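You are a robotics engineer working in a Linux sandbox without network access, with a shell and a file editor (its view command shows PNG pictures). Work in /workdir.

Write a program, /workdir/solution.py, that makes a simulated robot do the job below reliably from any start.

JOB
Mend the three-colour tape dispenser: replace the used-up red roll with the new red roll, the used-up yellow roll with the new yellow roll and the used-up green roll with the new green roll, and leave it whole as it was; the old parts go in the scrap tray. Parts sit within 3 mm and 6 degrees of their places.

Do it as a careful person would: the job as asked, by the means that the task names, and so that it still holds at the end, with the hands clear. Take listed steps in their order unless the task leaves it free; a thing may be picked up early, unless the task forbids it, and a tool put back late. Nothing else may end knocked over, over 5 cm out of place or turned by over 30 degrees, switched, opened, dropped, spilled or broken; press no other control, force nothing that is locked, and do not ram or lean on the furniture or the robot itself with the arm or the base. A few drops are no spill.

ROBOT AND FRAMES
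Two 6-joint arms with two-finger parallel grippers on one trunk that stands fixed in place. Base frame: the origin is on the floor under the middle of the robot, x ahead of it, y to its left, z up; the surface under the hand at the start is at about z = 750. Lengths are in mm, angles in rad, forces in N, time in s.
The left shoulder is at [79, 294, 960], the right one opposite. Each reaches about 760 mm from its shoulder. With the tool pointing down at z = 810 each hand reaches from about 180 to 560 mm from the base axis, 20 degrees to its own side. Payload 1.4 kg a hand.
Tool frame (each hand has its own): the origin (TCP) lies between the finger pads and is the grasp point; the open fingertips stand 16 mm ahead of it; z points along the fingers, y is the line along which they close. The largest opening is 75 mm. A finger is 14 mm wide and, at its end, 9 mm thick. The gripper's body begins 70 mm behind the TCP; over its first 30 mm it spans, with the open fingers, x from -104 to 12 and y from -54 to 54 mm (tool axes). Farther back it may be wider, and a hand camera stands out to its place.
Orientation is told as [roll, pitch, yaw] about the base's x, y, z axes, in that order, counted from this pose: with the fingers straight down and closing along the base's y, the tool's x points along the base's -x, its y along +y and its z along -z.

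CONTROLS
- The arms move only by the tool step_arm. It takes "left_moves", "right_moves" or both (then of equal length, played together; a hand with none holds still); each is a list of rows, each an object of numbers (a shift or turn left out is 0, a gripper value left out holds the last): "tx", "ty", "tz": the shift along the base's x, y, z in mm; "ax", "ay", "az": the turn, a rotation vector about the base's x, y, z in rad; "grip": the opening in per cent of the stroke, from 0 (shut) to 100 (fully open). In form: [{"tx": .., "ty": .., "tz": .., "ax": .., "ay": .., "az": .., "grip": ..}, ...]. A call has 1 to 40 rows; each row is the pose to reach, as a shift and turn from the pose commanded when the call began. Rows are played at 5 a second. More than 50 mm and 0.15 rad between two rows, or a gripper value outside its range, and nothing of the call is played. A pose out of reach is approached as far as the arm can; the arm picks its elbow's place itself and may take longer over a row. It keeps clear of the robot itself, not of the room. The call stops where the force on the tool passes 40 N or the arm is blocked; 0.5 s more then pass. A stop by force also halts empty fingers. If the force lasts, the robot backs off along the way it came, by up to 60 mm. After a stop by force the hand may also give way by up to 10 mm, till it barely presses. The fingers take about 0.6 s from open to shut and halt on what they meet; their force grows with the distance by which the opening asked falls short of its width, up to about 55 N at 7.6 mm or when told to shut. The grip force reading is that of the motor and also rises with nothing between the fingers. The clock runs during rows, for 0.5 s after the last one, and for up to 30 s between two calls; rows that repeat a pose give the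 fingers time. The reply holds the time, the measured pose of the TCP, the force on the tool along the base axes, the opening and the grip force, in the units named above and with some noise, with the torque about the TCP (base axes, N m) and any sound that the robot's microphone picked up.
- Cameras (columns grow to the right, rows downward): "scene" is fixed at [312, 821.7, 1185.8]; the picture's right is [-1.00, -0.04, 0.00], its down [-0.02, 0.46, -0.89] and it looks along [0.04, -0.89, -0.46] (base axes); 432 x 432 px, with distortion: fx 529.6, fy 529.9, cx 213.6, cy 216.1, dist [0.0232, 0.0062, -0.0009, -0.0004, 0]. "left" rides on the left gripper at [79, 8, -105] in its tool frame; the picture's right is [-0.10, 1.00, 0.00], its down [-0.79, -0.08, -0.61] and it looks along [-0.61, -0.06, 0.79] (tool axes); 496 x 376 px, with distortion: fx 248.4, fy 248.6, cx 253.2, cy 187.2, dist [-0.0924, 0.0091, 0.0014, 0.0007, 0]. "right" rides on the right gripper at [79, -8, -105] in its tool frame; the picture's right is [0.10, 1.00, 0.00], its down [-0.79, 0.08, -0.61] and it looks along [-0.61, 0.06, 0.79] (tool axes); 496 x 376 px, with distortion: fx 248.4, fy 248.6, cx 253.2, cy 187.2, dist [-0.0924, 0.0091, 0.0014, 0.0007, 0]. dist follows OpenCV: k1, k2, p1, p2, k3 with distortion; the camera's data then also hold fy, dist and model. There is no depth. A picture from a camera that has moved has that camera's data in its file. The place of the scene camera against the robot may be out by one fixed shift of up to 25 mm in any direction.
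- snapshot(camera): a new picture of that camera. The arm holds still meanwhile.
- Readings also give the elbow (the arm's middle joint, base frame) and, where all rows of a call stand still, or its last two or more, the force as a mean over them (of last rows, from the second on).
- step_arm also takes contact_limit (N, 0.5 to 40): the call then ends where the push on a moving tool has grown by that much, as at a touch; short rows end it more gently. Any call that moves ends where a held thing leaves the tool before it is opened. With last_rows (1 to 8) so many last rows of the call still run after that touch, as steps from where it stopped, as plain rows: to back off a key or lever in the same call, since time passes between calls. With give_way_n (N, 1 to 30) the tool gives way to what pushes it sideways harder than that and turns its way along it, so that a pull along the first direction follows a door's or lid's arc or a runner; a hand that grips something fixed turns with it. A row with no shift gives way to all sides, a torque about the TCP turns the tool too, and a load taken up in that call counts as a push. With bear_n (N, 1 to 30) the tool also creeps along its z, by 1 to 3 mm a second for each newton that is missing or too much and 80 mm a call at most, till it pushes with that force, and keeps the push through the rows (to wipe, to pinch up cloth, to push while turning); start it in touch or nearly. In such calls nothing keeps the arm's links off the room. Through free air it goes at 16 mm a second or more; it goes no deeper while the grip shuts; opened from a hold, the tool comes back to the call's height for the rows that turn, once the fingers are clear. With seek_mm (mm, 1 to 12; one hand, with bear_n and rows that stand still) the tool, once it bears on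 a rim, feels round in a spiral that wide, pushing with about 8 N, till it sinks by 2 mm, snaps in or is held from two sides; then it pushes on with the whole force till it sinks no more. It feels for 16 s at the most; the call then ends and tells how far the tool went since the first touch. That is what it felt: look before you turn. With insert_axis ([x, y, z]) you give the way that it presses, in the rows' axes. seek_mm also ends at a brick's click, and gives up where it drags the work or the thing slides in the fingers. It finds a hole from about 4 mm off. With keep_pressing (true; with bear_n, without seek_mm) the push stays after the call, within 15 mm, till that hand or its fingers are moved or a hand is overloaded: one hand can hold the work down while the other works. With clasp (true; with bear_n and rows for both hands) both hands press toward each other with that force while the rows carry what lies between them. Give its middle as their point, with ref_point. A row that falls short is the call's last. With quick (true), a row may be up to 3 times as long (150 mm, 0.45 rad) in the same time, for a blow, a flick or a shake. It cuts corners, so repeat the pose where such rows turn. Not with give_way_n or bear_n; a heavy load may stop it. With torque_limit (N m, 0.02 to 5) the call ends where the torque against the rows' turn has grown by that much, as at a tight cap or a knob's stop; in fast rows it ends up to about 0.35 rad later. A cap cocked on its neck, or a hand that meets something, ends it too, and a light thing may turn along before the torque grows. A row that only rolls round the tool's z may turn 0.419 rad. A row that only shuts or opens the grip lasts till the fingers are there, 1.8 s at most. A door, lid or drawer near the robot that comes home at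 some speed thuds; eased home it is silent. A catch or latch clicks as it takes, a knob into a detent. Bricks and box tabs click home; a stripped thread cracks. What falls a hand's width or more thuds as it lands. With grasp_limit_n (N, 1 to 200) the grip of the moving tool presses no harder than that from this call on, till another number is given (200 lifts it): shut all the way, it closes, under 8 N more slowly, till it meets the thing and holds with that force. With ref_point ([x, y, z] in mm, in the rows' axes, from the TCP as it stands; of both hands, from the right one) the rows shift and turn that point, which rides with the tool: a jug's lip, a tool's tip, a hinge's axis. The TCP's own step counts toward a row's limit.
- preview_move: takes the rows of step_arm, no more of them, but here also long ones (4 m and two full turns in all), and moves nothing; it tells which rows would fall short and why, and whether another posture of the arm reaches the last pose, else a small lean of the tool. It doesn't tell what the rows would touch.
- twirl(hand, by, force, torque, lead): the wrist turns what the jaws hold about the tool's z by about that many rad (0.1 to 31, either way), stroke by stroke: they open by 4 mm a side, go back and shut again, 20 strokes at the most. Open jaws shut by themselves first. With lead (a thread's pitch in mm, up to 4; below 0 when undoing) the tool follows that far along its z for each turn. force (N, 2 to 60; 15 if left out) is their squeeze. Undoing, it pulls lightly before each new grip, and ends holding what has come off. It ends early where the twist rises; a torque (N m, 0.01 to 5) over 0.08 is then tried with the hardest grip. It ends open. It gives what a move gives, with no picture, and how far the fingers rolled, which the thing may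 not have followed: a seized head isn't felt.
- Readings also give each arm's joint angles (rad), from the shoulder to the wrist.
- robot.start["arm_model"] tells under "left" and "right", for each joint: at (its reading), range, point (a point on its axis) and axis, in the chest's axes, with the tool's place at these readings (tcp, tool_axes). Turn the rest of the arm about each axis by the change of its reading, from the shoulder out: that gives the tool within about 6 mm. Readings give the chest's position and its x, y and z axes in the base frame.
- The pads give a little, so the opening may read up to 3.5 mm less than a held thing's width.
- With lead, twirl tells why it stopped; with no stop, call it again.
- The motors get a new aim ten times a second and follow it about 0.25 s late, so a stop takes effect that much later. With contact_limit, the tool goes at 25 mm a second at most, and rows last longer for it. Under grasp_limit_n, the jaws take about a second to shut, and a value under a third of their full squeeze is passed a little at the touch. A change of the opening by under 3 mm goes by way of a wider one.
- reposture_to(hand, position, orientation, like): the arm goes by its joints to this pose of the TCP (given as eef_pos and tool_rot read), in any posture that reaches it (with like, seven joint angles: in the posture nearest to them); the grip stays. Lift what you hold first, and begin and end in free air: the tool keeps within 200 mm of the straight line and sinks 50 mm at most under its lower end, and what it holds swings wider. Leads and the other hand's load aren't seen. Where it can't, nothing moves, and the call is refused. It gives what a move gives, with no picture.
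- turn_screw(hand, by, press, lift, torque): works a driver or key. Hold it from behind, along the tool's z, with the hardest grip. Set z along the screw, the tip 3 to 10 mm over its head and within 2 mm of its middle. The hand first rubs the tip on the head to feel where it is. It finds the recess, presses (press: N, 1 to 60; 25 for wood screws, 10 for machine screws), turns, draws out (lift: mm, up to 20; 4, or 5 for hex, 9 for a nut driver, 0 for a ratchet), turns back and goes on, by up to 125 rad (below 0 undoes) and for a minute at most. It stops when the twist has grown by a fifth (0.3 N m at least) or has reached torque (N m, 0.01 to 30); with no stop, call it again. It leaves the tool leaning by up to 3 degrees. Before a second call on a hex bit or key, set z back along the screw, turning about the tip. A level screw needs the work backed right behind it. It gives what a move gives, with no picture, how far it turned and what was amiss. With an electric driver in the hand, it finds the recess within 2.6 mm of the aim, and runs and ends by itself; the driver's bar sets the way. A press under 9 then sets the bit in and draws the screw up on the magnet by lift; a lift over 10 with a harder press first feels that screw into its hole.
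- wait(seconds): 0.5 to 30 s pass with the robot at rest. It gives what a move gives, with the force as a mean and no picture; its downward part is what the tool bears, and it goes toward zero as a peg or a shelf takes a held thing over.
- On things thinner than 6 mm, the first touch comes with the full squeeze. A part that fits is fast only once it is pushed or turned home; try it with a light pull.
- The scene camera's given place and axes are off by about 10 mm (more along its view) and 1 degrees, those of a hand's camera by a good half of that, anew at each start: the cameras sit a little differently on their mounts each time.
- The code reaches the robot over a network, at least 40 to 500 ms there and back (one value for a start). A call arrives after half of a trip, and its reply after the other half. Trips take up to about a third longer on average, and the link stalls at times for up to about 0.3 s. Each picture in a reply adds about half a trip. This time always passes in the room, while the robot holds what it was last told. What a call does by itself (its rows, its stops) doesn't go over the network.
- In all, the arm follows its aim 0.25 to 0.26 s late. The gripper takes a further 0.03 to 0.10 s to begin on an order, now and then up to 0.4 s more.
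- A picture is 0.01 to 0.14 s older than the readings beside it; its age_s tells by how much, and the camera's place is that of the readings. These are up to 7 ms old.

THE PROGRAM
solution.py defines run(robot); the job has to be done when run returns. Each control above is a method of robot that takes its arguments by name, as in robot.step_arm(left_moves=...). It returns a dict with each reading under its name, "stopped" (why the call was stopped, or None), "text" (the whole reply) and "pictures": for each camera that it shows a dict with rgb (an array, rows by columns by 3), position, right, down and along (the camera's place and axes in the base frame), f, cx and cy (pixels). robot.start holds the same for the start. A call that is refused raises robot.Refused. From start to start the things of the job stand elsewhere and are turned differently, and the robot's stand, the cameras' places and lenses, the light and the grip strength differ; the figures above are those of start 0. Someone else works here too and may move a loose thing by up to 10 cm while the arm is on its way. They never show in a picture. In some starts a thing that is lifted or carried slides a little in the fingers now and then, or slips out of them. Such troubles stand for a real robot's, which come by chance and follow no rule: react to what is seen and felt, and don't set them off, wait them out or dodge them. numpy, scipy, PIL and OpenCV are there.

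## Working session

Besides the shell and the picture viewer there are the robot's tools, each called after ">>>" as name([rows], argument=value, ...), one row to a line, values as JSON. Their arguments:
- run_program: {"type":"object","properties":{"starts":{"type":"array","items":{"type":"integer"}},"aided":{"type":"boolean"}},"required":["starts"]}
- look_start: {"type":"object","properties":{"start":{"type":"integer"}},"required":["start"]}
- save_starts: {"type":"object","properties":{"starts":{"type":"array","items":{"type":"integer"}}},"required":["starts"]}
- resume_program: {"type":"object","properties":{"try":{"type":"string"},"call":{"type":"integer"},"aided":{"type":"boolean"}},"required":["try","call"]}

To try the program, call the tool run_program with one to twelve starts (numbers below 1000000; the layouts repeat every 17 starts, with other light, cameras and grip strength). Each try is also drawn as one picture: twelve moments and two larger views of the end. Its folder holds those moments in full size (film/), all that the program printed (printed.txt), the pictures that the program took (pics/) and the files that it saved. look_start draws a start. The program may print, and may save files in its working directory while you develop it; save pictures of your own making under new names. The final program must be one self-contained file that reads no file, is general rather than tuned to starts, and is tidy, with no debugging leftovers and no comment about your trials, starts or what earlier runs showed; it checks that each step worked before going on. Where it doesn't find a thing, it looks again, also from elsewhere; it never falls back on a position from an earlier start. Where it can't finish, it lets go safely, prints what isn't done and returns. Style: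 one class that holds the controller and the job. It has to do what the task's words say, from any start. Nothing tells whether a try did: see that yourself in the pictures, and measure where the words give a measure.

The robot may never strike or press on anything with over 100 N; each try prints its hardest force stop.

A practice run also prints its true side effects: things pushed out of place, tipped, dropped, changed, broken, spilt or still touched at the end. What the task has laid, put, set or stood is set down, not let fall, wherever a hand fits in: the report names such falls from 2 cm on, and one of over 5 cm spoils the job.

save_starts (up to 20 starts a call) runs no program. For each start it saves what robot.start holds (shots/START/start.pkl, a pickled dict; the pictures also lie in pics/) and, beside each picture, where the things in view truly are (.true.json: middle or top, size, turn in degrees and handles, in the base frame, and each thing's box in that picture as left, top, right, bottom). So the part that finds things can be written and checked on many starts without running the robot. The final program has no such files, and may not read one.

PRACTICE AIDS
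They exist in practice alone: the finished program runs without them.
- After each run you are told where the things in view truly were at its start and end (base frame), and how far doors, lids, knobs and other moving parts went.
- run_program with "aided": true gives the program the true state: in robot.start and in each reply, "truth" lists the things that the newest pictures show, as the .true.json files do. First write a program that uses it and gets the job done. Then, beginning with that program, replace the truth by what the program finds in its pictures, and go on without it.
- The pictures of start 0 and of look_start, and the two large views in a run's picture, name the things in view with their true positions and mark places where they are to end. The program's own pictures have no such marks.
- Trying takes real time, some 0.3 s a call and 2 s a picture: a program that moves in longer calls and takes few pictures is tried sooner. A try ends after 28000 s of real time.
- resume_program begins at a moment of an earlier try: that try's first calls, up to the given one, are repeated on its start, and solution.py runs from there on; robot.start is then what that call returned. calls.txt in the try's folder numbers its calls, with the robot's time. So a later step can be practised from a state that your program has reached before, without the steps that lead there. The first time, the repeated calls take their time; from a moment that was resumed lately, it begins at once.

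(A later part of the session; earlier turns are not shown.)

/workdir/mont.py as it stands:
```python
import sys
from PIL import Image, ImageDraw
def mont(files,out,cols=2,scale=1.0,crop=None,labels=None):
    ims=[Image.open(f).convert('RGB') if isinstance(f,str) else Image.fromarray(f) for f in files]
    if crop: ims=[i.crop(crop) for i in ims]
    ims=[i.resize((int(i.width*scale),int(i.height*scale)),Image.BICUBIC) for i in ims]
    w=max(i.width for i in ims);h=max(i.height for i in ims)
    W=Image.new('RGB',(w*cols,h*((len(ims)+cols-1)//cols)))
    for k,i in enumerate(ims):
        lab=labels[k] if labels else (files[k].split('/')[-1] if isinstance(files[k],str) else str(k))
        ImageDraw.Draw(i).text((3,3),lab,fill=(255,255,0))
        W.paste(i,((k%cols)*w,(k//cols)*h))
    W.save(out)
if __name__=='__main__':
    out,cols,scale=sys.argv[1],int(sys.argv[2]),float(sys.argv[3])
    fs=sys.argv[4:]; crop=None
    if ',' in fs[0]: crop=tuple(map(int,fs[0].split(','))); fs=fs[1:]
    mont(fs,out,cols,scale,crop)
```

```bash
cd /workdir && cat src/f_see.py
```

```text
    # ---------------------------------------------------------------------------- seeing

    def view_from(self, hand, picture):
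        view = make_view(picture)
        view.hand, view.width = hand, hand.width
        view.q = solve(hand.arm, view.camera @ inverse(hand.mount))
        view.other = (hand.other.q, hand.other.width)
        return self.placed(view)

    def placed(self, view):
        """Give a hand's view its true place, and the hands that block it."""
        hand = view.hand
        view.camera = self.tool(hand, view.q) @ hand.camera
        other = inverse(view.camera) @ self.tool(hand.other, view.other[0])
        view.solids = (moved(inverse(hand.camera), hand_solids(view.width, 1.0)[:3])
                       + moved(other, hand_solids(view.other[1], 1.5)) + moved(inverse(view.camera), TRUNK[:1]))
        return view

    def snap(self, hand):
        return self.view_from(hand, self.robot.snapshot(camera=hand.name)["pictures"][hand.name])

    def look(self, hand):
        """Take a picture; measure what the hand holds, and learn the arm's errors where possible."""
        view = self.snap(hand)
        hand.q, hand.read, hand.lead = view.q, forward(hand.arm, view.q)[0], np.zeros(6)
        blocked = []
        if hand.held:
            self.measure_held(hand, view)
            blocked = moved(inverse(hand.camera) @ hand.holds, solids_of(hand.held))
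        view.solids += blocked
        view.dispenser = self.dispenser is not None and self.spot_dispenser(view, self.dispenser)
        if view.dispenser:
            self.learn(view, view.dispenser)
            self.placed(view).solids += blocked + moved(view.dispenser.T, DISPENSER_SOLIDS)
            self.dispenser = view.camera @ view.dispenser.T
        return view

    def measure_held(self, hand, view):
        """See how a thing lies between the pads; it may have slid or swung, or its spindle may have."""
        thing, fits = hand.held, []
        for swing in (0, -15, 15, -30, 30):
            guess = inverse(hand.camera) @ shift(Z * 10) @ spin(Y, swing) @ shift(Z * -10) @ hand.holds
            fits.append(fit(view, model_of(thing), guess, 12 if swing else 8, 0.15))
            if fits[0].score > 0.7:
                break
        fits = [f for f in fits if f.count >= 0.8 * fits[0].count]
        found = self.with_spindle(view, thing, max(fits, key=lambda f: f.score + 0.15 * (f is fits[0])))
        if found.score > 0.55:
            before, hand.holds = hand.holds, self.between_pads(hand.camera @ found.T)
            slid, swung = apart(before, hand.holds)
            if found.spindle is None and from_nose(hand.holds):
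                hand.holds = hand.holds @ spin(Y, 180)
            self.note_spindle(thing, found.spindle, self.tool(hand))
            if swung > 0.14 or slid > 5.5 and thing.radius > DRUM:
                hand.meetings = 0
                raise Trouble(f"the {thing.name} has moved in the {hand.name} hand")
        elif hand.width < hand.gripped - 6:
            raise Trouble(f"the {thing.name} has left the {hand.name} hand")

    def spindle_states(self, thing, between=()):
        """How the spindle may lie in a thing: at home, pushed out, or not at all."""
        spindle, core = self.spindles[thing.colour], self.cores[thing.colour]
        lost = thing.radius == ROLL and core.spindle is None and spindle.place is None and not self.holder(spindle)
        if thing.radius == DRUM or thing.spindle is None and not lost:
            return [thing.spindle]
        return [0, *between, STANDS_OUT] + ([] if thing.fast and self.holder(thing) else [None])

    def with_spindle(self, view, thing, found):
        """The fit of a thing with its spindle as the view shows it; a change has to show clearly."""
        fits = []
        for spindle in self.spindle_states(thing, (3, 6, 10)):
            model = round_model(thing.colour, thing.radius, spindle)
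            other = found if spindle == thing.spindle else fit(view, model, found.T, 8, 0.15)
            other.place, other.spindle = view.camera @ other.T, spindle
            other.paint, _ = paint_match(view, thing.colour, parts_of(thing.radius, spindle), other.T)
            fits.append(other)
        fits = [f for f in fits if (f.spindle is None) == (thing.spindle is None)
                or f.paint > found.paint + 0.07 and f.score > found.score - 0.1]
        return max(fits, key=lambda f: agreement(f) + 0.12 * (f is found))

    def note_spindle(self, thing, spindle, place):
        before, thing.spindle, thing.fast = thing.spindle, spindle, thing.fast and spindle == 0
        if spindle is None and before is not None:
            self.spindles[thing.colour].hint = place[:3, 3]
            raise Trouble(f"the spindle has fallen out of the {thing.name}")
        if spindle is not None and before is None:
            raise Trouble(f"the spindle is in the {thing.name} after all")

    def measure(self, view, model, guess, slack, play, keep=3):
        found = fit(view, model, inverse(view.camera) @ guess, slack, play, keep)
        found.place = view.camera @ found.T
        return found

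    def best(self, view, model, guesses, slack, play, score, count):
        """The best of the fits from several guesses, if it is good enough."""
        fits = [self.measure(view, model, guess, slack, play, 2) for guess in guesses]
        return max((f for f in fits if f.score > score and f.count > count),
                   key=lambda f: f.score * f.count, default=None)

    def dispenser_model(self, _eye):
        filled = [moved(shift(X * BAY[colour]), solids_of(thing)) for colour, thing in self.bays.items() if thing]
        return DISPENSER_EDGES, sum(filled, DISPENSER_SOLIDS)

    def spot_dispenser(self, view, expected=None):
        found = None
        if expected is not None:
            found = self.best(view, self.dispenser_model, [expected], 10, 0.05, 0.66, 120)
        return found or self.best(view, self.dispenser_model, dispenser_guesses(view), 15, 0.08, 0.66, 200)

    def spot_tray(self, view):
        return self.best(view, tray_model, tray_guesses(view), 20, 0.06, 0.7, 45)

    def strange(self, view, thing, places):
        """The places that the view cannot owe to the dispenser's labels or to other known things."""
        if thing.radius == DRUM:
            known = [(self.place_of(other)[:3, 3], 26) for other in self.things
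                     if other is not thing and other.spindle is not None and self.place_of(other) is not None]
        else:
            known = [(apply(self.bay(thing.colour), label), 6) for label in LABELS]
            twin = (self.cores if thing.radius == ROLL else self.rolls)[thing.colour]
            known += [] if self.place_of(twin) is None else [(self.place_of(twin)[:3, 3], twin.radius)]
        eye = view.camera[:3, 3]
        return [place for place in places
                if all(norm(np.cross(at - eye, unit(place - eye))) > radius for at, radius in known)]

    def spot(self, view, thing, near, axes=ALL_AXES):
        """Find a thing however it has come to rest, with its spindle at home, pushed out or lost."""
        places = sorted(self.strange(view, thing, patches(view, thing)), key=lambda place: norm(place - near))
        eye, back, fits = view.camera[:3, 3], inverse(view.camera), []
        for place, spindle in product(places[:4], self.spindle_states(thing)):
            parts, model = parts_of(thing.radius, spindle), round_model(thing.colour, thing.radius, spindle)
            starts = []
            for axis, floor in product(axes, (TABLE, TABLE + 14, TABLE + AXLE_HEIGHT)):
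                at = eye + (place - eye) * (floor + resting_height(parts, axis) - eye[2]) / (place[2] - eye[2])
                on_ring = thing.radius == DRUM and floor == TABLE + 14 and any(
                    roll.place is not None and norm(roll.place[:2, 3] - at[:2]) < ROLL for roll in self.rolls.values())
                if on_ring or self.on_dispenser(at, 10 if floor > TABLE else -10) == (floor > TABLE):
                    if spindle is not None or axis[2] >= 0:
                        starts += sweep(view, model, back @ axis_pose(at, axis, X + Y / 3), 14, 1, rough=True)
            for start in sorted(starts, key=lambda start: -start.score)[:6]:
                found = track(view, model, start.T, 8, 0.25 if len(axes) > 1 else 0.05)
                found.paint, found.shown = paint_match(view, thing.colour, parts, found.T)
                found.place, found.spindle = view.camera @ found.T, spindle
                fits.append(found)
        return max((f for f in fits if agreement(f) > 0.42 and f.paint > 0.7 and f.shown > 0.6),
                   key=lambda f: f.score * f.count * f.paint ** 4, default=None)

    def on_dispenser(self, points, border=0):
        return (np.abs(apply(inverse(self.dispenser), points)[..., :2] - (0, 23)) < np.add((89, 77), border)).all(-1)

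    def learn(self, view, found):
        """Update the joint errors from a sight of the dispenser, which stands level on the desk."""
        hand, loads = view.hand, joint_loads(view.hand.arm, view.q)
        moved_since = np.diag(np.r_[np.zeros(36), 60, 60, 0.4] ** 2)
        for doubt in (self.doubt, self.doubt + moved_since):
            belief = self.belief
            for _ in range(3):
                tool, points, axes = forward(hand.arm, view.q + joint_errors(belief[hand.terms], loads))
                seen = tool @ hand.camera @ found.T
                stands = pose(turn(Z * belief[38]), (*belief[36:38], TABLE + AXLE_HEIGHT))
                miss = difference(seen, stands)
                J = np.r_[np.cross(axes, seen[:3, 3] - points).T, axes.T]
                H = np.zeros((6, 39))
                H[:, hand.terms] = np.c_[J, J * loads, J * np.tanh(loads / 0.1)]
                H[[0, 1, 5], [36, 37, 38]] = -1
                axes = np.kron(np.eye(2), (tool @ hand.camera)[:3, :3])
                S = (H @ doubt @ H.T + 4 * axes @ found.spread @ axes.T + J @ J.T * 0.0015 ** 2
                     + np.diag(np.repeat([0.5, 0.003], 3) ** 2))
                surprise = H @ (belief - self.belief) - miss
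                gain = doubt @ H.T @ np.linalg.inv(S)
                belief = self.belief + gain @ surprise
            if surprise @ np.linalg.solve(S, surprise) < 40:
                self.belief, self.doubt = belief, doubt - gain @ S @ gain.T
                return

    def viewpoints(self, hand, target, distances):
        """Poses of a hand, high above the desk, from which its camera sees a point over the fingers."""
        heading = target - hand.arm.points[0]
        for yaw, lean, side in sorted(lattice((90, 45), (25, 25), (20, 20)).tolist(), key=norm):
            for distance in distances:
                T = (spin(Z, np.degrees(np.arctan2(heading[1], heading[0])) + yaw) @ pose(DOWN)
                     @ spin(X, side) @ spin(Y, -lean - 5))
                T = shift(target - apply(T @ hand.camera, unit([0, -0.3, 1]) * distance)) @ T
                far_aside = in_side_walls(apply(T, hand_points())).any()
                crowded = norm(T[:2, 3] - self.tool(hand.other)[:2, 3]) < 260
                if self.lowest(hand, T) > SAFE_HEIGHT and not (far_aside or crowded) and self.reaches(hand, T):
                    yield T

    def look_around(self, point):
        """Views from above, first of a point and then ever farther from it; then all from elsewhere."""
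        targets = sorted(lattice((130, 130), (420, 210), (0, 1)) + MIDDLE, key=lambda p: norm(p - point))
        for skip in (0, 12):
            for target in [np.r_[point[:2], TABLE]] + targets:
                for hand in sorted(self.hands, key=lambda h: norm(h.arm.points[0] - target) + 150 * bool(h.held)):
                    self.park(hand.other)
                    poses = list(islice(self.viewpoints(hand, target, (270, 340)), skip + 1))
                    if poses:
                        self.travel(hand, poses[-1])
                        yield self.look(hand)
                        break

    def locate(self, view, thing):
        """Look for a resting thing where it was; tell whether the view shows it."""
        expected, upright = thing.place, thing.place[2, 0] > 0.99
        if upright:
            expected = axis_pose(expected[:3, 3], Z, expected[:3, 2])
        thing.hint = expected[:3, 3]
        found = self.measure(view, model_of(thing), expected, 16, 0.03 if upright else 0.15)
        found = self.with_spindle(view, thing, found)
        if agreement(found) < 0.55:
            other = self.spot(view, thing, thing.hint)
            found = other if other and agreement(other) > agreement(found) + 0.05 else found
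        if agreement(found) < (0.4 if thing.radius == DRUM else 0.24):
            return False
        self.note_place(view, thing, found, expected[:3, 2])
        return True

    def note_place(self, view, thing, found, up=Z + X / 9):
        """Note where a thing rests, and what has become of its spindle."""
        axis = found.place[:3, 0] * (-1 if found.spindle is None and found.place[2, 0] < -0.5 else 1)
        thing.place = axis_pose(found.place[:3, 3], axis, up)
        if thing.radius == DRUM:
            thing.place = at_rest(view.camera[:3, 3], thing.place, TABLE + TRAY.floor * self.in_tray(thing))
        self.note_spindle(thing, found.spindle, thing.place)
        if thing.radius > DRUM and thing.fast and self.in_bay(thing.colour, thing.place):
            self.bays[thing.colour], thing.place = thing, None

    def search(self, thing):
        """Find a thing whose place is not known. A doubtful sight counts only when no better one comes."""
        sights, roll, thing.sought = [], self.rolls[thing.colour], thing.sought + 1
        for count, view in enumerate(self.look_around(thing.hint) if thing.missed < 2 else ()):
            self.note_bare(view)
            if thing.radius == DRUM and roll.place is not None and count < 3:
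                found = self.spot(view, roll, roll.place[:3, 3])
                if found and found.spindle is not None and agreement(found) > 0.5:
                    self.note_place(view, roll, found)
            found = self.spot(view, thing, thing.hint)
            if found and (thing.radius > DRUM or agreement(found) > 0.57):
                sights.append((-agreement(found), (view, found)))
            if sights and agreement(cheapest(sights)[1]) > 0.66 - 0.05 * count / thing.sought:
                break
        if not sights:
            thing.missed += 1
            raise Trouble(f"the {thing.name} is nowhere to be seen")
        view, found = cheapest(sights)
        self.note_place(view, thing, found)

    def find_tray(self):
        for view in self.look_around(MIDDLE if self.tray is None else self.tray[:3, 3]):
            found = self.spot_tray(view)
            if found:
                return self.note_tray(view, found)
        raise Trouble("the scrap tray is nowhere to be seen")

    def follow_tray(self, view):
        found = self.measure(view, tray_model, self.tray, 20, 0.03)
        if found.score > 0.6:
            return self.note_tray(view, found)
        self.find_tray()
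        raise Trouble("the scrap tray was not where it had been")

    def note_tray(self, view, found):
        """Note where the scrap tray is, and what lies in it."""
        before, along = self.tray, found.place[:3, 0] * (1, 1, 0)
        self.tray = axis_pose(found.place[:3, 3], along if before is None or along @ before[:3, 0] > 0 else -along, Z)
        self.tray[2, 3] = (self.tray[2, 3] + TABLE) / 2
        for core in self.cores.values():
            if core.done:
                core.place = self.tray @ inverse(before) @ core.place
                found = self.measure(view, model_of(core), core.place, 16, 0.15)
                if found.score > 0.62 and found.count > 30:
                    core.place = found.place

    def calibrate(self, hand, views):
        """Look at the dispenser from unlike postures, to place the camera and learn the joints' errors."""
        middle = apply(self.dispenser, (0, 23, 0))
        choices = [(T, self.joints_for(hand, T)[0]) for T in self.viewpoints(hand, middle, (230, 320))]
        for _ in range(min(4, len(choices))):
            T, _ = max(choices, key=lambda c: min(norm((c[1] - v.q) * (2, 2, 1, 1, 1, 0.5)) for v in views))
            self.travel(hand, T)
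            views.append(self.snap(hand))
        self.park(hand)
        views.append(self.snap(hand))
        fits = []
        for view in views:
            view.solids = []
            fits.append(fit(view, finger_model(view.width), inverse(hand.camera), 14, 0.008))
        fits = sorted(fits, key=lambda f: -f.score * f.count)[:3]
        hand.camera = inverse(blend(blend(fits[0].T, fits[1].T, 0.5), fits[-1].T, 1 / 3))
        for view in views:
            found = self.spot_dispenser(self.placed(view), self.dispenser)
            if found:
                self.learn(view, found)
                self.dispenser = self.placed(view).camera @ found.T

    def note_bare(self, view):
        seen, bare = bare_cells(view)
        self.bare = np.clip(self.bare + 4.0 * bare - seen, -4, 8)

    def note_edges(self, view, thing):
        """Note what a close view shows beside a thing, where fingers might land."""
        hiding = [solid - (0, 0, 0, 0 if known is thing else 7) for known in self.things if known.place is not None
                  for solid in moved(known.place, solids_of(known))]
        view.solids = view.solids + moved(inverse(view.camera), hiding + [TRUNK[0] - (0, 0, 0, 4)])
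        seen, sharp = sharp_cells(view)
        seen &= cells_near(thing.place[:3, 3], 90)
        self.edges[cells_near(thing.place[:3, 3], thing.radius + 3)] = 0
        self.edges[seen] = np.where(sharp[seen], 1, -0.3)

    def survey(self):
        """Find the dispenser, calibrate both arms on it, and note what else the views show."""
        pictures = self.robot.start["pictures"]
        views = {hand.name: [self.view_from(hand, pictures[hand.name])] for hand in self.hands}
        first = chain(views["right"], views["left"], [make_view(pictures["scene"])], self.look_around(MIDDLE))
        found = next(filter(None, map(self.spot_dispenser, first)), None)
        if not found:
            raise Trouble("the dispenser is nowhere to be seen")
        self.dispenser = found.place
        self.belief[36:] = *found.place[:2, 3], np.arctan2(found.place[1, 0], found.place[0, 0])
        self.park(self.left)
        for hand in (self.right, self.left):
            self.calibrate(hand, views[hand.name])
        views = [self.placed(view) for view in views["left"] + views["right"]]

        def surest(fits):
            found = max(filter(None, fits), key=lambda f: f.score ** 2 * f.count / f.T[2, 3], default=None)
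            return found and found.place
        tray = surest(self.spot_tray(view) for view in views)
        self.tray = None if tray is None else axis_pose((*tray[:2, 3], TABLE), tray[:3, 0] * (1, 1, 0), Z)
        for roll in self.rolls.values():
            roll.place = surest(self.spot(view, roll, roll.hint, [Z]) for view in views)
        for view in views:
            self.note_bare(view)
        if self.tray is None:
            self.attempt(self.find_tray)
```

```bash
cd /workdir && cat src/h_job.py
```

```text
    # ---------------------------------------------------------------------------- handling

    def sight(self, hand, thing):
        """Look at a resting thing, and note where it is now."""
        view = self.look(hand)
        if self.bays[thing.colour] is thing:
            self.need_dispenser(view)
        elif not self.locate(view, thing):
            thing.place = None
            raise Trouble(f"the {thing.name} is not where it was")
        elif thing.place is not None and not self.in_tray(thing):
            self.note_edges(view, thing)

    def need_dispenser(self, view):
        """Go on only if the view shows the dispenser; else look for it."""
        if not view.dispenser:
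            self.recover()
            if not any(other.dispenser for other in self.look_around(self.dispenser[:3, 3])):
                raise Trouble("the dispenser is nowhere to be seen")
            raise Trouble("the dispenser was not where it had been")

    def over(self, hand, thing, planner, opening=None):
        """Go above a resting thing and look at it; gives the plan, fitted to what was seen."""
        self.park(hand.other)
        plan = planner()
        for worth_turning in (40, 60, 150, 300, np.inf):
            if not plan:
                raise Trouble(f"the {thing.name} is out of the {hand.name} hand's reach")
            before = self.place_of(thing)
            self.travel(hand, shift(Z * HOVER) @ plan.T, opening)
            self.sight(hand, thing)
            change, heights, fresh = self.place_of(thing) @ inverse(before), self.relief(thing), planner()
            plan.T = change @ plan.T
            stayed = apart(self.place_of(thing), before)[0] < 9 and norm(turn_of(change)) < 0.2
            gain = fresh and self.crowding(plan.T, plan.width, heights) - self.crowding(fresh.T, plan.width, heights)
            if stayed and (not fresh or gain < worth_turning):
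                return plan
            plan = fresh
        raise Trouble(f"the {thing.name} does not stay in its place")

    def pick(self, hand, thing, grips):
        """Take up a resting thing with one of these grips, and see how it lies in the hand."""
        plan = self.over(hand, thing, lambda: self.plan_pick(hand, thing, grips), 2 * max(thing.radius, COLLAR) + SPARE)
        width = girth(thing, plan.grip)
        self.approach(hand, plan.T, (26, 14, 6, 0))
        self.settle(hand, plan.T, 1.2, 3)
        if apart(self.tool(hand), plan.T)[0] > 5 or not self.shut(hand, thing.force, width):
            for side in (-1, 1) if hand.width > width else ():
                self.bumps[cells_near(apply(plan.T, (0, side * (thing.radius + 8), 12)), 7)] = 1
            raise Trouble(f"the {hand.name} hand does not get hold of the {thing.name}")
        self.take(hand, thing, self.place_of(thing))
        if thing.spindle and not from_side(hand.holds):
            thing.spindle = 0
        self.withdraw(hand)
        self.look(hand)

    def above(self, hand, place):
        """Carry a thing to above a place and look; gives the place as the hand will have it."""
        self.park(hand.other)
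        plan = self.plan(hand, place, [hand.holds], 2 * hand.held.radius, self.relief())
        if not plan:
            raise Trouble(f"a place is out of the {hand.name} hand's reach")
        self.travel(hand, shift(Z * 55) @ plan.T)
        return plan.T @ plan.grip, self.look(hand)

    def put_down(self, hand, place):
        """Lower what a hand holds onto a place and let go; a loose spindle rises as its pin meets the desk."""
        thing, standing = hand.held, place[2, 0] > 0.9
        self.approach(hand, place @ inverse(hand.holds), (26, 14, 6, 1))
        if standing and thing.radius > DRUM and thing.spindle is not None:
            self.settle(hand, shift(Z * 1.5) @ place @ inverse(hand.holds), 3, 2)
            thing.spindle, thing.fast = STANDS_OUT, False
        self.open(hand, hand.width + SPARE)
        thing.place = None if thing.radius == DRUM and abs(place[2, 0]) > 0.3 else place
        thing.hint, thing.shifted = place[:3, 3], True
        self.withdraw(hand)

    def set_aside(self, hand):
        """Set a thing down on the bare desk. A spindle cannot stand, so it is first taken from the side."""
        if hand.held.radius == DRUM and not from_side(hand.holds) and self.hand_over(hand, DRUM_GRIPS):
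            hand = hand.other
        self.put_down(hand, self.above(hand, self.free_spot(hand))[0])

    def meet(self, holder, plan, opening):
        """Bring the free hand to what the other holds; gives that thing's place."""
        taker, thing = holder.other, holder.held
        holder.meetings += 1
        if max(apart(plan.place, self.tool(holder) @ holder.holds)) > 0.01:
            self.park(taker)
            self.travel(holder, plan.place @ inverse(holder.holds))
            self.look(holder)
        place = self.tool(holder) @ holder.holds
        way = (place @ plan.T)[:3, :3] @ BACK
        self.travel(taker, shift(way * 80) @ place @ plan.T, opening)
        for gaps, slack in (((), 16), ((45, 26), 5)):
            self.approach(taker, place @ plan.T, gaps, way)
            view = self.look(taker)
            found = self.measure(view, model_of(thing), place, slack, 0.04)
            if found.score > 0.5:
                # Where little of the thing shows, its distance is no surer than the arms' readings are.
                ray = unit(place[:3, 3] - view.camera[:3, 3]) * (found.count < 55 and thing.radius == ROLL)
                place = shift(ray * (ray @ difference(place, found.place)[:3]) / 2) @ found.place
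            elif not gaps:
                raise Trouble(f"the {taker.name} hand does not see the {thing.name}")
        self.approach(taker, place @ plan.T, (19, 12, 6, 0), way)
        self.settle(taker, place @ plan.T, 1.5, 2)
        return place

    def back_off(self, hand):
        self.withdraw(hand, self.tool(hand)[:3, :3] @ BACK, 80)

    def hand_over(self, giver, grips):
        """Pass a thing to the other hand, if that can take it with one of these grips."""
        taker, thing = giver.other, giver.held
        width = girth(thing, grips[0])
        plan = not taker.held and self.meeting(giver, grips, width)
        if not plan:
            return False
        place = self.meet(giver, plan, width + SPARE)
        if not self.shut(taker, thing.force, width):
            raise Trouble(f"the {taker.name} hand closed to {taker.width} mm at the {thing.name}")
        self.take(taker, thing, place)
        self.open(giver, giver.width + 10)
        self.back_off(giver)
        self.look(taker)
        return True

    def obtain(self, thing, hand, grips, suits):
        """Get a thing into a hand with a grip that suits, by way of the other hand or the desk if need be."""
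        other = hand.other
        if not grips:
            raise Trouble(f"no grip on the {thing.name} will do")
        for _ in range(7):
            if hand.held is thing and suits(hand.holds):
                return
            if other.held is thing and not hand.held:
                if not self.hand_over(other, grips):
                    self.set_aside(other)
                continue
            taker, choice = (hand, None) if hand.held else self.taker_for(thing, hand, grips)
            if not taker.held:
                self.pick(taker, thing, choice)
            elif not (taker.held is thing and self.hand_over(taker, self.counter_grips(thing, taker.holds))):
                self.set_aside(taker)
        raise Trouble(f"the {hand.name} hand does not get a good grip on the {thing.name}")

    def counter_grips(self, thing, grip):
        return self.end_grips(thing) if from_side(grip) else self.side_grips(thing)

    def taker_for(self, thing, hand, grips):
        """Which hand should pick a thing up, and how, if it is wanted in this hand with these grips."""
        if self.place_of(thing) is None:
            self.search(thing)
        counter, every = self.counter_grips(thing, grips[0]), self.side_grips(thing) + self.end_grips(thing)
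        odd, other, width = self.odd_grips(thing), hand.other, girth(thing, grips[0])
        roomy = [grip for grip in counter
                 if any(room > ROOMY - 1 for room, _ in self.pairings(grip, girth(thing, grip), grips, width))]
        for taker, choice in ((hand, grips), (other, roomy[:3]), (other, counter), (hand, every), (other, every),
                              (other, odd), (hand, odd)):
            if self.plan_pick(taker, thing, choice):
                return taker, choice
        thing.hint, thing.place = self.place_of(thing)[:3, 3], None
        raise Trouble(f"the {thing.name} lies where neither hand can take it")

    # ---------------------------------------------------------------------------- the job

    def ready_roll(self, roll):
        """Make sure that a new roll stands where the helper can work on it with ease."""
        holder = self.holder(roll)
        if not holder:
            if roll.place is None:
                self.search(roll)
            if roll.place[2, 0] > 0.98 and self.plan_thread(roll, COLLAR_GRIPS):
                easy = self.plan_pick(self.helper, roll, TOP_GRIPS[:3])
                if roll.shifted or easy and easy.cost < 80:
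                    return
            holder = min(self.hands, key=lambda hand: getattr(self.plan_pick(hand, roll, TOP_GRIPS), "cost", np.inf))
        self.obtain(roll, holder, TOP_GRIPS, lambda grip: not from_side(grip))
        self.set_aside(holder)

    def draw_spindle(self, colour):
        """The keeper lifts the used-up roll out of its bay; the helper draws the spindle from it."""
        core, spindle, roll = self.cores[colour], self.spindles[colour], self.rolls[colour]
        keeper, hand = self.keeper, self.helper
        self.ready_roll(roll)
        self.obtain(core, keeper, CORE_GRIPS, from_side)
        plan = self.meeting(keeper, self.good_grips(self.plan_thread, roll, COLLAR_GRIPS), 2 * COLLAR)
        if not plan:
            self.set_aside(keeper)
            raise Trouble(f"the fingers do not fit round the collar of the {spindle.name}")
        place = self.meet(keeper, plan, 2 * COLLAR + 12)
        for back in (1.5, 3, 5, None):
            if self.shut(hand, core.force, 2 * COLLAR):
                break
            if back is None or hand.width < 2 * COLLAR:
                raise Trouble(f"the {hand.name} hand closed to {hand.width} mm at the {spindle.name}")
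            self.open(hand, 2 * COLLAR + 10)
            self.settle(hand, place @ shift(X * back) @ plan.T, 0.8)
        self.shut(hand, spindle.force, 2 * COLLAR)
        self.take(hand, spindle, place @ shift(X * core.spindle))
        start, core.fast = self.tool(hand), False
        for distance in (24, 60):
            self.line(hand, shift(place[:3, 0] * distance) @ start, 4)
        core.spindle = None
        self.look(keeper)

    def scrap(self, colour):
        """Lay the used-up roll in the scrap tray, and see that it is there."""
        core = self.cores[colour]
        if self.tray is None:
            self.find_tray()
        if core.place is None and not self.holder(core):
            self.search(core)
        if not self.in_tray(core):
            hand = self.porter(core)
            self.obtain(core, hand, CORE_GRIPS + TOP_GRIPS, lambda grip: True)
            place = self.scrap_spot(hand)
            if place is None:
                self.find_tray()
                raise Trouble("no free place in the scrap tray is in reach")
            place, view = self.above(hand, self.tray @ place)
            place = inverse(self.tray) @ place
            self.follow_tray(view)
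            place = self.tray @ place
            if any(other.done and apart(other.place, place)[0] < 34 for other in self.cores.values()):
                raise Trouble("the place in the scrap tray is taken")
            self.put_down(hand, place)
            self.sight(hand, core)
        core.done = self.in_tray(core)

    def in_tray(self, thing):
        if thing.place is None or self.tray is None:
            return False
        local = apply(inverse(self.tray), thing.place[:3, 3])
        return (np.abs(local[:2]) < TRAY.half - 8).all() and local[2] < 35

    def thread(self, colour):
        """Put the spindle into the new roll, nose first, till its pin stands on the desk."""
        hand, spindle, roll = self.helper, self.spindles[colour], self.rolls[colour]
        self.ready_roll(roll)
        self.obtain(spindle, hand, self.good_grips(self.plan_thread, roll, SPINDLE_GRIPS),
                    lambda grip: self.plan_thread(roll, [grip]))
        plan = self.over(hand, roll, lambda: self.plan_thread(roll, [hand.holds]))
        attitude, aside = (plan.T @ plan.grip)[:3, :3], unit(plan.T[:3, 0] * (1, 1, 0)) * self.aside()

        def aim():
            return pose(attitude, roll.place[:3, 3] + Z * STANDS_OUT + aside) @ inverse(hand.holds)
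        self.approach(hand, aim(), (38, 29))
        self.sight(hand, roll)
        self.lower_into(hand, aim(), (25, 22, 19, 16, 12, 6, 1), 5.5)
        self.open(hand, 2 * COLLAR + SPARE)
        roll.spindle = STANDS_OUT
        self.withdraw(hand, distance=30)

    def push_home(self, roll):
        """The helper's fingertips push on the collar till the spindle snaps into the roll."""
        plan = self.meeting(self.keeper, PUSH_GRIPS, 0)
        if not plan:
            self.set_aside(self.keeper)
            raise Trouble(f"the spindle in the {roll.name} is out of reach")
        plan.T, self.sounds = shift(X * (roll.spindle + 2)) @ plan.T, ""
        place = self.meet(self.keeper, plan, 11)
        for depth in range(8, 45 + int(roll.spindle), 7):
            if "snap" not in self.sounds:
                self.line(self.helper, place @ shift(X * -depth) @ plan.T, 4)
        roll.spindle, roll.fast = 0, "snap" in self.sounds
        self.back_off(self.helper)
        self.look(self.keeper)
        roll.fast = roll.spindle == 0

    def seat(self, colour):
        """Lower the new roll with its spindle into the bay, and see that it sits there."""
        hand, roll = self.keeper, self.rolls[colour]
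        self.obtain(roll, hand, self.good_grips(self.plan_seat, roll, ROLL_GRIPS),
                    lambda grip: self.plan_seat(roll, [grip]))
        if not roll.fast:
            return self.push_home(roll)
        before = self.bay(colour)
        place, view = self.above(hand, before)
        self.need_dispenser(view)
        if apart(before, self.bay(colour))[0] > 15:
            raise Trouble("the dispenser is not where it was")

        def aim(along):
            return self.bay(colour) @ shift(X * along) @ inverse(before) @ place @ inverse(hand.holds)
        # The spindle enters midway between the walls, and then leans its collar toward one of them.
        midway = (NOSE - SPINDLE) / 2 + self.aside()
        self.approach(hand, aim(midway), (46, 38))
        self.look(hand)
        self.lower_into(hand, aim(midway), (33, 29, 25, 21, 15, 14), 19)
        self.lower_into(hand, aim(0.5), (9, 4, 0, 0), 8)
        if not roll.fast:
            raise Trouble(f"the spindle has come loose in the {roll.name}")
        self.open(hand, 2 * ROLL + 12)
        self.bays[colour] = roll
        self.withdraw(hand)
        self.inspect(roll, self.look(hand))

    def inspect(self, roll, view):
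        """See whether a new roll sits in its bay within 3 mm and 6 degrees."""
        bay = self.bay(roll.colour)
        found = self.measure(view, model_of(roll), bay, 10, 0.1)
        roll.done = found.score > 0.5 and self.in_bay(roll.colour, found.place)
        if not roll.done:
            self.bays[roll.colour], roll.hint = None, bay[:3, 3]
            roll.place = found.place if found.score > 0.5 else None
            raise Trouble(f"the {roll.name} does not sit in its bay")

    def recover(self):
        """After trouble: feel what the hands still hold, and get them clear."""
        for hand in self.hands:
            with suppress(Exception):
                self.send(hand, [hand.read] * 3)
        for hand in self.hands:
            if hand.held and hand.width < hand.gripped - 6:
                hand.held.hint, hand.held = self.tool(hand)[:3, 3], None
        for hand in sorted(self.hands, key=lambda hand: bool(hand.held)):
            core = hand.held and self.cores[hand.held.colour]
            if core and hand.held.radius == DRUM and core.spindle is not None:
                hand.held = None if hand.other.held is core else core
            with suppress(Exception):
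                if not hand.held:
                    self.open(hand, min(hand.width + 12, STROKE))
                if apart(self.tool(hand), self.tool(hand.other))[0] < 70:
                    self.back_off(hand)
                elif self.lowest(hand, self.tool(hand)) < TABLE + 60:
                    self.withdraw(hand)

    def attempt(self, step, *arguments):
        """Take a step, and recover if it fails; tell whether it worked."""
        try:
            step(*arguments)
        except Exception as trouble:
            print(trouble)
            self.recover()
            return False
        return True

    def renew(self, colour):
        """Take the steps that one colour still needs, each up to a few times."""
        core, roll, tries = self.cores[colour], self.rolls[colour], Counter()
        self.share_work(roll)
        while not (core.done and roll.done):
            to_scrap = not core.done and tries[self.scrap] < TRIES
            if core.spindle is not None:
                step = self.draw_spindle
            elif to_scrap and (not self.helper.held or self.porter(core).held is core):
                step = self.scrap
            else:
                step = self.thread if roll.spindle is None else self.seat
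            tries[step] += 1
            if tries[step] > TRIES or roll.done and step != self.scrap:
                return
            self.attempt(step, colour)

    def let_go(self):
        """Set down whatever the hands still hold, and take them away."""
        for hand in self.hands * 2:
            if hand.held:
                self.attempt(self.set_aside, hand)
            self.attempt(self.park, hand)

    def mend(self):
        """Do the job, with a second round for whatever the first left undone."""
        if self.attempt(self.survey) or self.attempt(self.survey):
            for colour in COLOURS * 2:
                self.attempt(self.renew, colour)
                self.let_go()
        undone = [f"the {core.name} is not in the scrap tray" for core in self.cores.values() if not core.done]
        undone += [f"the {roll.name} is not in its bay" for roll in self.rolls.values() if not roll.done]
        print(f"Not done: {'; '.join(undone)}." if undone else "The dispenser is mended.")


def run(robot):
    Mender(robot).mend()
```

```bash
cd /workdir && cat t_777.py; echo ------; cat t_flip.py; echo ------; cat dev.py; echo -----; cat S2; ls runs | tail -8
```

```text
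import json,sys,numpy as np,cv2
from PIL import Image
from dev import *
from mont import mont
def pic(run,name):
    p=json.load(open(f'runs/{run}/pics/{name}.json'));p['rgb']=np.array(Image.open(f'runs/{run}/pics/{name}.png').convert('RGB'));return make_view(p)
def mender(filled):
    m=Mender.__new__(Mender)
    m.cores={c:make_thing(f"used-up {c} roll",c,CORE,12,0) for c in COLOURS};m.rolls={c:make_thing(f"new {c} roll",c,ROLL,18,0) for c in COLOURS}
    m.spindles={c:make_thing(f"spindle of the {c} roll",c,DRUM,22,0) for c in COLOURS};m.things=[*m.cores.values(),*m.rolls.values(),*m.spindles.values()]
    m.bays={c:{'n':m.rolls,'o':m.cores}[k][c] if k!='-' else None for c,k in zip(COLOURS,filled)};m.hands=[];m.tray=None
    return m
if __name__=='__main__':
    ims=[];labs=[]
    for name,w in(('374_right',66),('381_right',75),('383_right',75),('385_right',75),('390_right',68),('392_right',68)):
        v=pic('043_start777777',name);m=mender('nno');v.solids=moved(inverse(nominal_camera('right')),hand_solids(w,1.0)[:3])
        D=shift((382,-173,795))@spin(Z,82)
        f=m.best(v,m.dispenser_model,[D],25,.1,.6,100) or m.spot_dispenser(v)
        if not f: print(name,'no dispenser');continue
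        v.solids+=moved(f.T,DISPENSER_SOLIDS);m.dispenser=f.place;roll=m.rolls['yellow'];out=[]
        for flip in(0,180):
            g=m.measure(v,model_of(roll),m.bay('yellow')@spin(Z,flip),10,.1);l=inverse(m.bay('yellow'))@g.place
            paint=paint_match(v,'yellow',parts_of(ROLL,0),g.T)[0]
            print(name,f'disp {f.score:.2f}/{f.count} flip {flip} {g.score:.2f}/{g.count} paint {paint:.2f}',l[:3,3],f'{angle(l[:3,0],X):.1f}');out.append(g)
        ims.append(draw(v,[f,out[0]])[:500,150:850]);labs.append(name)
    mont(ims,'v/m.jpg',3,.9,labels=labs)
------
import glob,pickle,sys,numpy as np,re
from multiprocessing import Pool
from solution import *
def one(f):
    d=pickle.load(open(f,'rb'))
    if not d['held'] or 'spindle' in d['held']: return
    n=int(f[-9:-6]);log=open(f.split('dbg')[0]+'log.txt').read()
    m=re.search(rf'\[{n} t\d+\]   held .* sp (\S+)',log)
    if not m or m.group(1)!='0': return
    col=d['held'].split()[1];R=ROLL if d['held'].startswith('new') else CORE
    v=make_view(d['picture']);v.camera=d['camera'];v.solids=d['solids'][:9]
    T=inverse(d['mount'])@d['holds'];out=[]
    for flip in(0,180):
        g=fit(v,round_model(col,R,0),T@spin(Y,flip),8,.15);g.paint=paint_match(v,col,parts_of(R,0),g.T)[0];out+=[g.score,g.count,g.paint]
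    return (f[5:],R,d['holds'][0,0],d['holds'][2,0],*out)
if __name__=='__main__':
    fs=sorted(glob.glob('runs/04[02]_start*/dbg/[0-9]*.pkl')+glob.glob('runs/03[79]_start*/dbg/[0-9]*.pkl'))
    with Pool(2) as p: R=[r for r in p.map(one,fs,20) if r]
    pickle.dump(R,open('/tmp/flip.pkl','wb'))
    for rad in(CORE,ROLL):
      for lab,sel in(('nose to cam',lambda r:r[2]<-.7),('collar to cam',lambda r:r[2]>.7),('top',lambda r:abs(r[2])<=.7)):
        A=np.array([r[4:] for r in R if r[1]==rad and sel(r)])
        if not len(A): continue
        q=lambda x:np.round(np.percentile(x,[0,2,10,50,90,100]),2).tolist()
        print(rad,lab,len(A),'\n  score',q(A[:,0]),'\n  dscore',q(A[:,0]-A[:,3]),'\n  dcount',q(A[:,1]-A[:,4]),'\n  dpaint',q(A[:,2]-A[:,5]),'\n  dagree',q(A[:,0]*A[:,2]**2-A[:,3]*A[:,5]**2))
------
# development wrapper: logs, overlays and truth comparison around the real program
import glob,os,pickle,time,traceback,sys
SRC=''.join(open(f).read() for f in sorted(glob.glob('/workdir/src/[a-z]_*.py')))
for a,b in(('spread=np.linalg.inv(H))','spread=np.linalg.inv(H),pixels=pixels,good=good)'),('        return max((f for f in fits if agreement(f) > 0.42','        self.fits = fits; return max((f for f in fits if agreement(f) > 0.42'),('Record(zero=','Record(used=used, zero='),('width=width, cost=cost','width=width, room=room, cost=cost')):
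    assert a in SRC,a;SRC=SRC.replace(a,b)
open('/tmp/built.py','w').write(SRC)
exec(compile(SRC,'/tmp/built.py','exec'))
np.set_printoptions(precision=1,suppress=True,linewidth=200)
BUDGET=900;MAXREC=12;DROPS=None
if os.path.exists('/workdir/drops.py'): exec(open('/workdir/drops.py').read())
G=Record(rec=0,log=None,n=0,t=0,truth={},view=None,fits=[],calls=[],step='')
def say(*a):
    if G.log: print(f'[{G.n} t{G.t:.0f}]',*a,file=G.log,flush=True)
def draw(v,fits,s=2):
    im=cv2.resize((np.clip(v.image/200,0,1)**.75*255).astype(np.uint8),None,fx=s,fy=s,interpolation=cv2.INTER_CUBIC)
    for f in fits:
        if not hasattr(f,'pixels'): continue
        for q,g in zip(f.pixels,f.good):
            cv2.circle(im,tuple(((q+.5)*s*16-8).astype(int).tolist()),12,(0,255,255) if g else (255,0,255),-1,cv2.LINE_AA,4)
    return im
VIEWS=[]
_fit=fit
def fit(view,model,guess,slack,play,keep=3):
    f=_fit(view,model,guess,slack,play,keep)
    if not hasattr(view,'fits'): view.fits=[];VIEWS.append(view)
    view.fits.append(f);f.guess=guess
    return f
def flush(keep=0):
    while len(VIEWS)>keep:
        v=VIEWS.pop(0)
        if hasattr(v,'n'): cv2.imwrite(f'dbg/{v.n:03d}_{v.hand.name[0]}.jpg',draw(v,[f for f in v.fits if f.score>.35] or v.fits)[...,::-1],[1,88]);save(G.m,v)
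class Spy:
    def __init__(s,r): s.r=r;s.start=r.start;s.Refused=r.Refused;s.keep(r.start)
    def keep(s,res):
        for t in res.get('truth',[]):
            if 'centre' in t and t['name']!='ribbed spindle': G.truth[t['name']]=t
        sp=[t for t in res.get('truth',[]) if t['name']=='ribbed spindle']
        if 'truth' in res: G.spindles=sp;G.fresh=res['truth']
        G.t=res.get('t',G.t)
    def __getattr__(s,k):
        def call(**kw):
            if G.n>=BUDGET: raise KeyboardInterrupt('budget')
            res=getattr(s.r,k)(**kw);G.n+=1;s.keep(res)
            odd=[l[:200] for l in res['text'].split('\n') if any(w in l for w in('reach','heard','short','left the','slip','meet'))]
            if odd or res.get('stopped'): say('!!',k,res.get('stopped'),odd)
            G.calls.append((k,kw,{a:b for a,b in res.items() if a!='pictures'}))
            return res
        return call
def tru(name):
    t=G.truth.get(name);return None if t is None else np.array(t['centre'])
def desc(T): return f'{T[:3,3]} ax{np.round(T[:3,0]*100).astype(int)}'
class Dev(Mender):
    def view_from(s,hand,picture):
        v=super().view_from(hand,picture);v.n=G.n;v.picture=picture;v.truth=getattr(G,'fresh',None);return v
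    def learn(s,view,found):
        b=s.belief.copy();seen=view.camera@found.T
        stands=pose(turn(Z*b[38]),(*b[36:38],795))
        super().learn(view,found)
        say(f'  learn {view.hand.name} v{view.n} {found.score:.2f}/{found.count} miss',seen[:3,3]-stands[:3,3],np.degrees(turn_of(seen@inverse(stands))),'REJECTED' if (b==s.belief).all() else '')
    def look(s,hand):
        before=hand.holds if hand.held else None
        v=super().look(hand)
        if hand.held:
            f=G.state;raw=hand.camera@f.T
            say(f'  held {hand.held.name} {f.score:.2f}/{f.count}',desc(raw),'was',desc(before),'w',hand.width,'sp',hand.held.spindle)
        v.step=G.step;v.held=hand.held and hand.held.name;v.holds=getattr(hand,'holds',None)
        return v
    def measure(s,view,model,guess,slack,play,keep=3):
        f=super().measure(view,model,guess,slack,play,keep)
        if sys._getframe(1).f_code.co_name not in('<listcomp>','best'): say(f'  measure v{getattr(view,"n","")} {f.score:.2f}/{f.count}',desc(f.place),'off',f.place[:3,3]-guess[:3,3],f'{angle(f.place[:3,0],guess[:3,0]):.1f}deg')
        return f
    def settle(s,hand,T,*a,**k):
        n=G.n;ok=super().settle(hand,T,*a,**k);now=s.tool(hand)
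        say(f'  settle {hand.name} {G.n-n} calls err',now[:3,3]-T[:3,3],f'{np.degrees(apart(now,T)[1]):.1f}deg',ok);return ok
    def shut(s,hand,force,width):
        ok=super().shut(hand,force,width);say(f'  shut {hand.name} for {width} w',hand.width,ok,'other moved',s.tool(hand.other)[:3,3]-getattr(s,'p0',s.tool(hand.other)[:3,3]) if G.step in('meet',) else '');return ok
    def meeting(s,holder,grips,width):
        p=super().meeting(holder,grips,width)
        say('  meeting',p and (desc(p.place),f'room {hands_apart(inverse(holder.holds),holder.width,p.T,width):.1f} body {bodies_apart(inverse(holder.holds),p.T):.1f} grip',desc(inverse(p.T)),'q',solve(holder.arm,p.place@inverse(holder.holds)),solve(holder.other.arm,p.place@p.T)));return p
    def approach(s,hand,T,gaps,way=Z):
        s.p0=s.tool(hand.other)[:3,3]
        super().approach(hand,T,gaps,way)
        if gaps: say(f'  approach {hand.name} to {gaps[-1]} err',s.tool(hand)[:3,3]-T[:3,3]-way*gaps[-1],'q3 %.2f'%hand.q[2])
    def spot(s,view,thing,near,*a):
        f=super().spot(view,thing,near,*a)
        if not a:
            b=f or max(s.fits,key=lambda f:f.score*f.count*f.paint**4,default=None)
            say(f'  spot v{view.n} {thing.name}','FOUND' if f else 'none',b and f'{desc(b.place)} sp {b.spindle} {b.score:.2f}/{b.count} paint {b.paint:.2f}')
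            if not hasattr(view,'fits'): view.fits=[];VIEWS.append(view)
            if b and hasattr(b,'pixels'): b.guess=b.T;view.fits.append(b)
        return f
    def over(s,hand,thing,planner,opening=None):
        p=super().over(hand,thing,planner,opening)
        h=s.relief(thing)
        say(f'  over {hand.name} {thing.name} cost {p.cost:.0f} crowd {s.crowding(p.T,p.width,h):.0f} walls {in_side_walls(apply(p.T,hand_points(p.width+SPARE)),s.place_of(thing)).sum()} at',s.place_of(thing)[:3,3],'y',np.round(p.T[:3,1]*100))
        d={k:v for k,v in s.__dict__.items() if k!='robot'}
        pickle.dump((d,hand.name,thing.name,p),open(f'dbg/over_{G.n:03d}.pkl','wb'))
        return p
    def with_spindle(s,view,thing,found):
        f=G.state=super().with_spindle(view,thing,found)
        if f is not found or f.paint<.8: say(f'  state v{view.n} {thing.name} {thing.spindle}->{f.spindle} {f.score:.2f}/{f.count} paint {f.paint:.2f} (was {found.score:.2f} {found.paint:.2f})')
        return f
    def send(s,hand,path,opening=None,**o):
        t=hand.held
        if DROPS and t and opening is None and len(path)>3 and t.colour not in G.dropped:
            kind=('spindle' if t.radius==DRUM else ('core' if t.spindle is None else 'old') if t.radius==CORE else None if t.spindle is None else 'fast' if t.fast else 'loose')
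            who=[sys._getframe(k).f_code.co_name for k in(1,2,3)]
            lift=who[1:]==['withdraw','pick'];carry=who[0]=='follow'
            if kind==G.want[t.colour] and(carry and G.rng.random()<.8 or lift and G.rng.random()<.25):
                G.dropped.add(t.colour);k=len(path)-1 if lift else int(G.rng.integers(1,min(len(path),18)))
                rows=[dict(zip(("tx","ty","tz","ax","ay","az"),difference(T,hand.read).tolist())) for T in path[:k+2]]
                rows[k]['grip']=float(min(100,100*(hand.width+8)/STROKE));rows.append({**rows[-1],'grip':0.})
                r=s.robot.step_arm(**{hand.name+'_moves':rows});s.read(r);hand.lead=np.zeros(6)
                say('DROP',t.name,kind,'lift' if lift else f'row {k}/{len(path)}',s.tool(hand)[:3,3]);raise Trouble('forced drop')
        return super().send(hand,path,opening,**o)
    def recover(s):
        G.rec+=1
        if not isinstance(sys.exc_info()[1],(Trouble,type(None))): say('Error',traceback.format_exc()[-700:])
        if G.rec>MAXREC: say('RECOVER',sys.exc_info()[1]);raise KeyboardInterrupt('too many recoveries')
        say('RECOVER',sys.exc_info()[1]);say('  truth',[(t['name'],t['centre'],t.get('tilt')) for t in getattr(G,'fresh',[]) if any(k in t['name'] for k in('red','yellow','green','ribbed')) and 'centre' in t and abs(t['centre'][2]-795)>1]);super().recover();say('  holds',[(h.held and h.held.name,h.width) for h in s.hands])
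def save(s,v):
    hand=v.hand
    pickle.dump(dict(picture=v.picture,hand=hand.name,q=v.q,width=v.width,other=v.other,camera=v.camera,mount=hand.camera,solids=v.solids,truth=v.truth,step=getattr(v,'step',''),
        held=getattr(v,'held',None),holds=getattr(v,'holds',None),fits=[(f.T,f.guess,f.score,f.count) for f in getattr(v,'fits',[])],dispenser=s.dispenser),open(f'dbg/{v.n:03d}_{hand.name[0]}.pkl','wb'))
def traced(name):
    base=getattr(Mender,name)
    def f(s,*a,**k):
        G.step=name;say('==',name,*[getattr(x,'name',x) for x in a if isinstance(x,str) or hasattr(x,'name')])
        try: r=base(s,*a,**k)
        except Trouble as e: raise
        if name=='share_work': say('  keeper',s.keeper.name)
        if name=='survey':
            for h in s.hands:
                say('cam',h.name,h.camera[:3,3],'terms',np.degrees(s.belief[h.terms]).round(2).tolist())
            say('dispenser',desc(s.dispenser),tru('used-up yellow roll'),'tray',s.tray is not None and desc(s.tray),tru('scrap tray'))
            for c in COLOURS: say(c,s.rolls[c].place is not None and s.rolls[c].place[:3,3],tru(c+' roll'))
            cv2.imwrite('dbg/bare.png',np.uint8(255-s.relief()[::-1,::-1]*3))
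        flush(2);return r
    setattr(Dev,name,f)
for name in STEPS if 'STEPS' in globals() else 'survey hand_over meet scrap draw_spindle thread seat push_home inspect search pick put_down set_aside find_tray share_work'.split():
    if hasattr(Mender,name): traced(name)
def run(robot):
    os.makedirs('dbg',exist_ok=True);G.log=open('log.txt','w');t0=time.process_time()
    m=Dev(Spy(robot));G.m=m
    if DROPS:
        G.rng=np.random.default_rng(int(np.asarray(robot.start['pictures']['scene']['rgb'],int).sum())+SALT);G.dropped=set()
        G.want={c:G.rng.choice(list(DROPS),p=np.array(list(DROPS.values()))/sum(DROPS.values())) for c in COLOURS};say('want',G.want)
    try: m.mend()
    except Trouble as e: say('END',e)
    except KeyboardInterrupt as e: say('ABORT',e)
    except Exception: say(traceback.format_exc()[-900:])
    say('DONE' if all(t.done for t in m.things[:6]) else 'UNFINISHED');flush();pickle.dump(G.calls,open('calls.pkl','wb'));say('cpu',time.process_time()-t0)
-----
#!/bin/bash
# short story of a run: drops, recoveries, finds
r=${1%%:*}; s=${1#*:}; [ "$s" = "$1" ] && s='*'
for d in runs/$(printf %03d $((10#$r)))_start$s; do echo "#### $d"; grep -E "DROP|RECOVER|FOUND|Error|left the|ABORT|DONE|UNFIN|== set_aside|keeper right|state .*[0-9e]->" $d/log.txt | grep -v "forced drop" | grep -vE "state .* (None->None|0->0|15.0->15.0)" | sed -E 's/ +/ /g; s/ t[0-9]+\]/]/; s/step_arm stopped in//; s/; the commanded.*//' | cut -c1-135 | awk '{k=$0; sub(/^\[[0-9]+\] /,"",k); if(k!=p) print; p=k}' | head -${2:-45}; done
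043_start248
043_start249
043_start254
043_start30011
043_start40004
043_start500009
043_start600016
043_start777777
```

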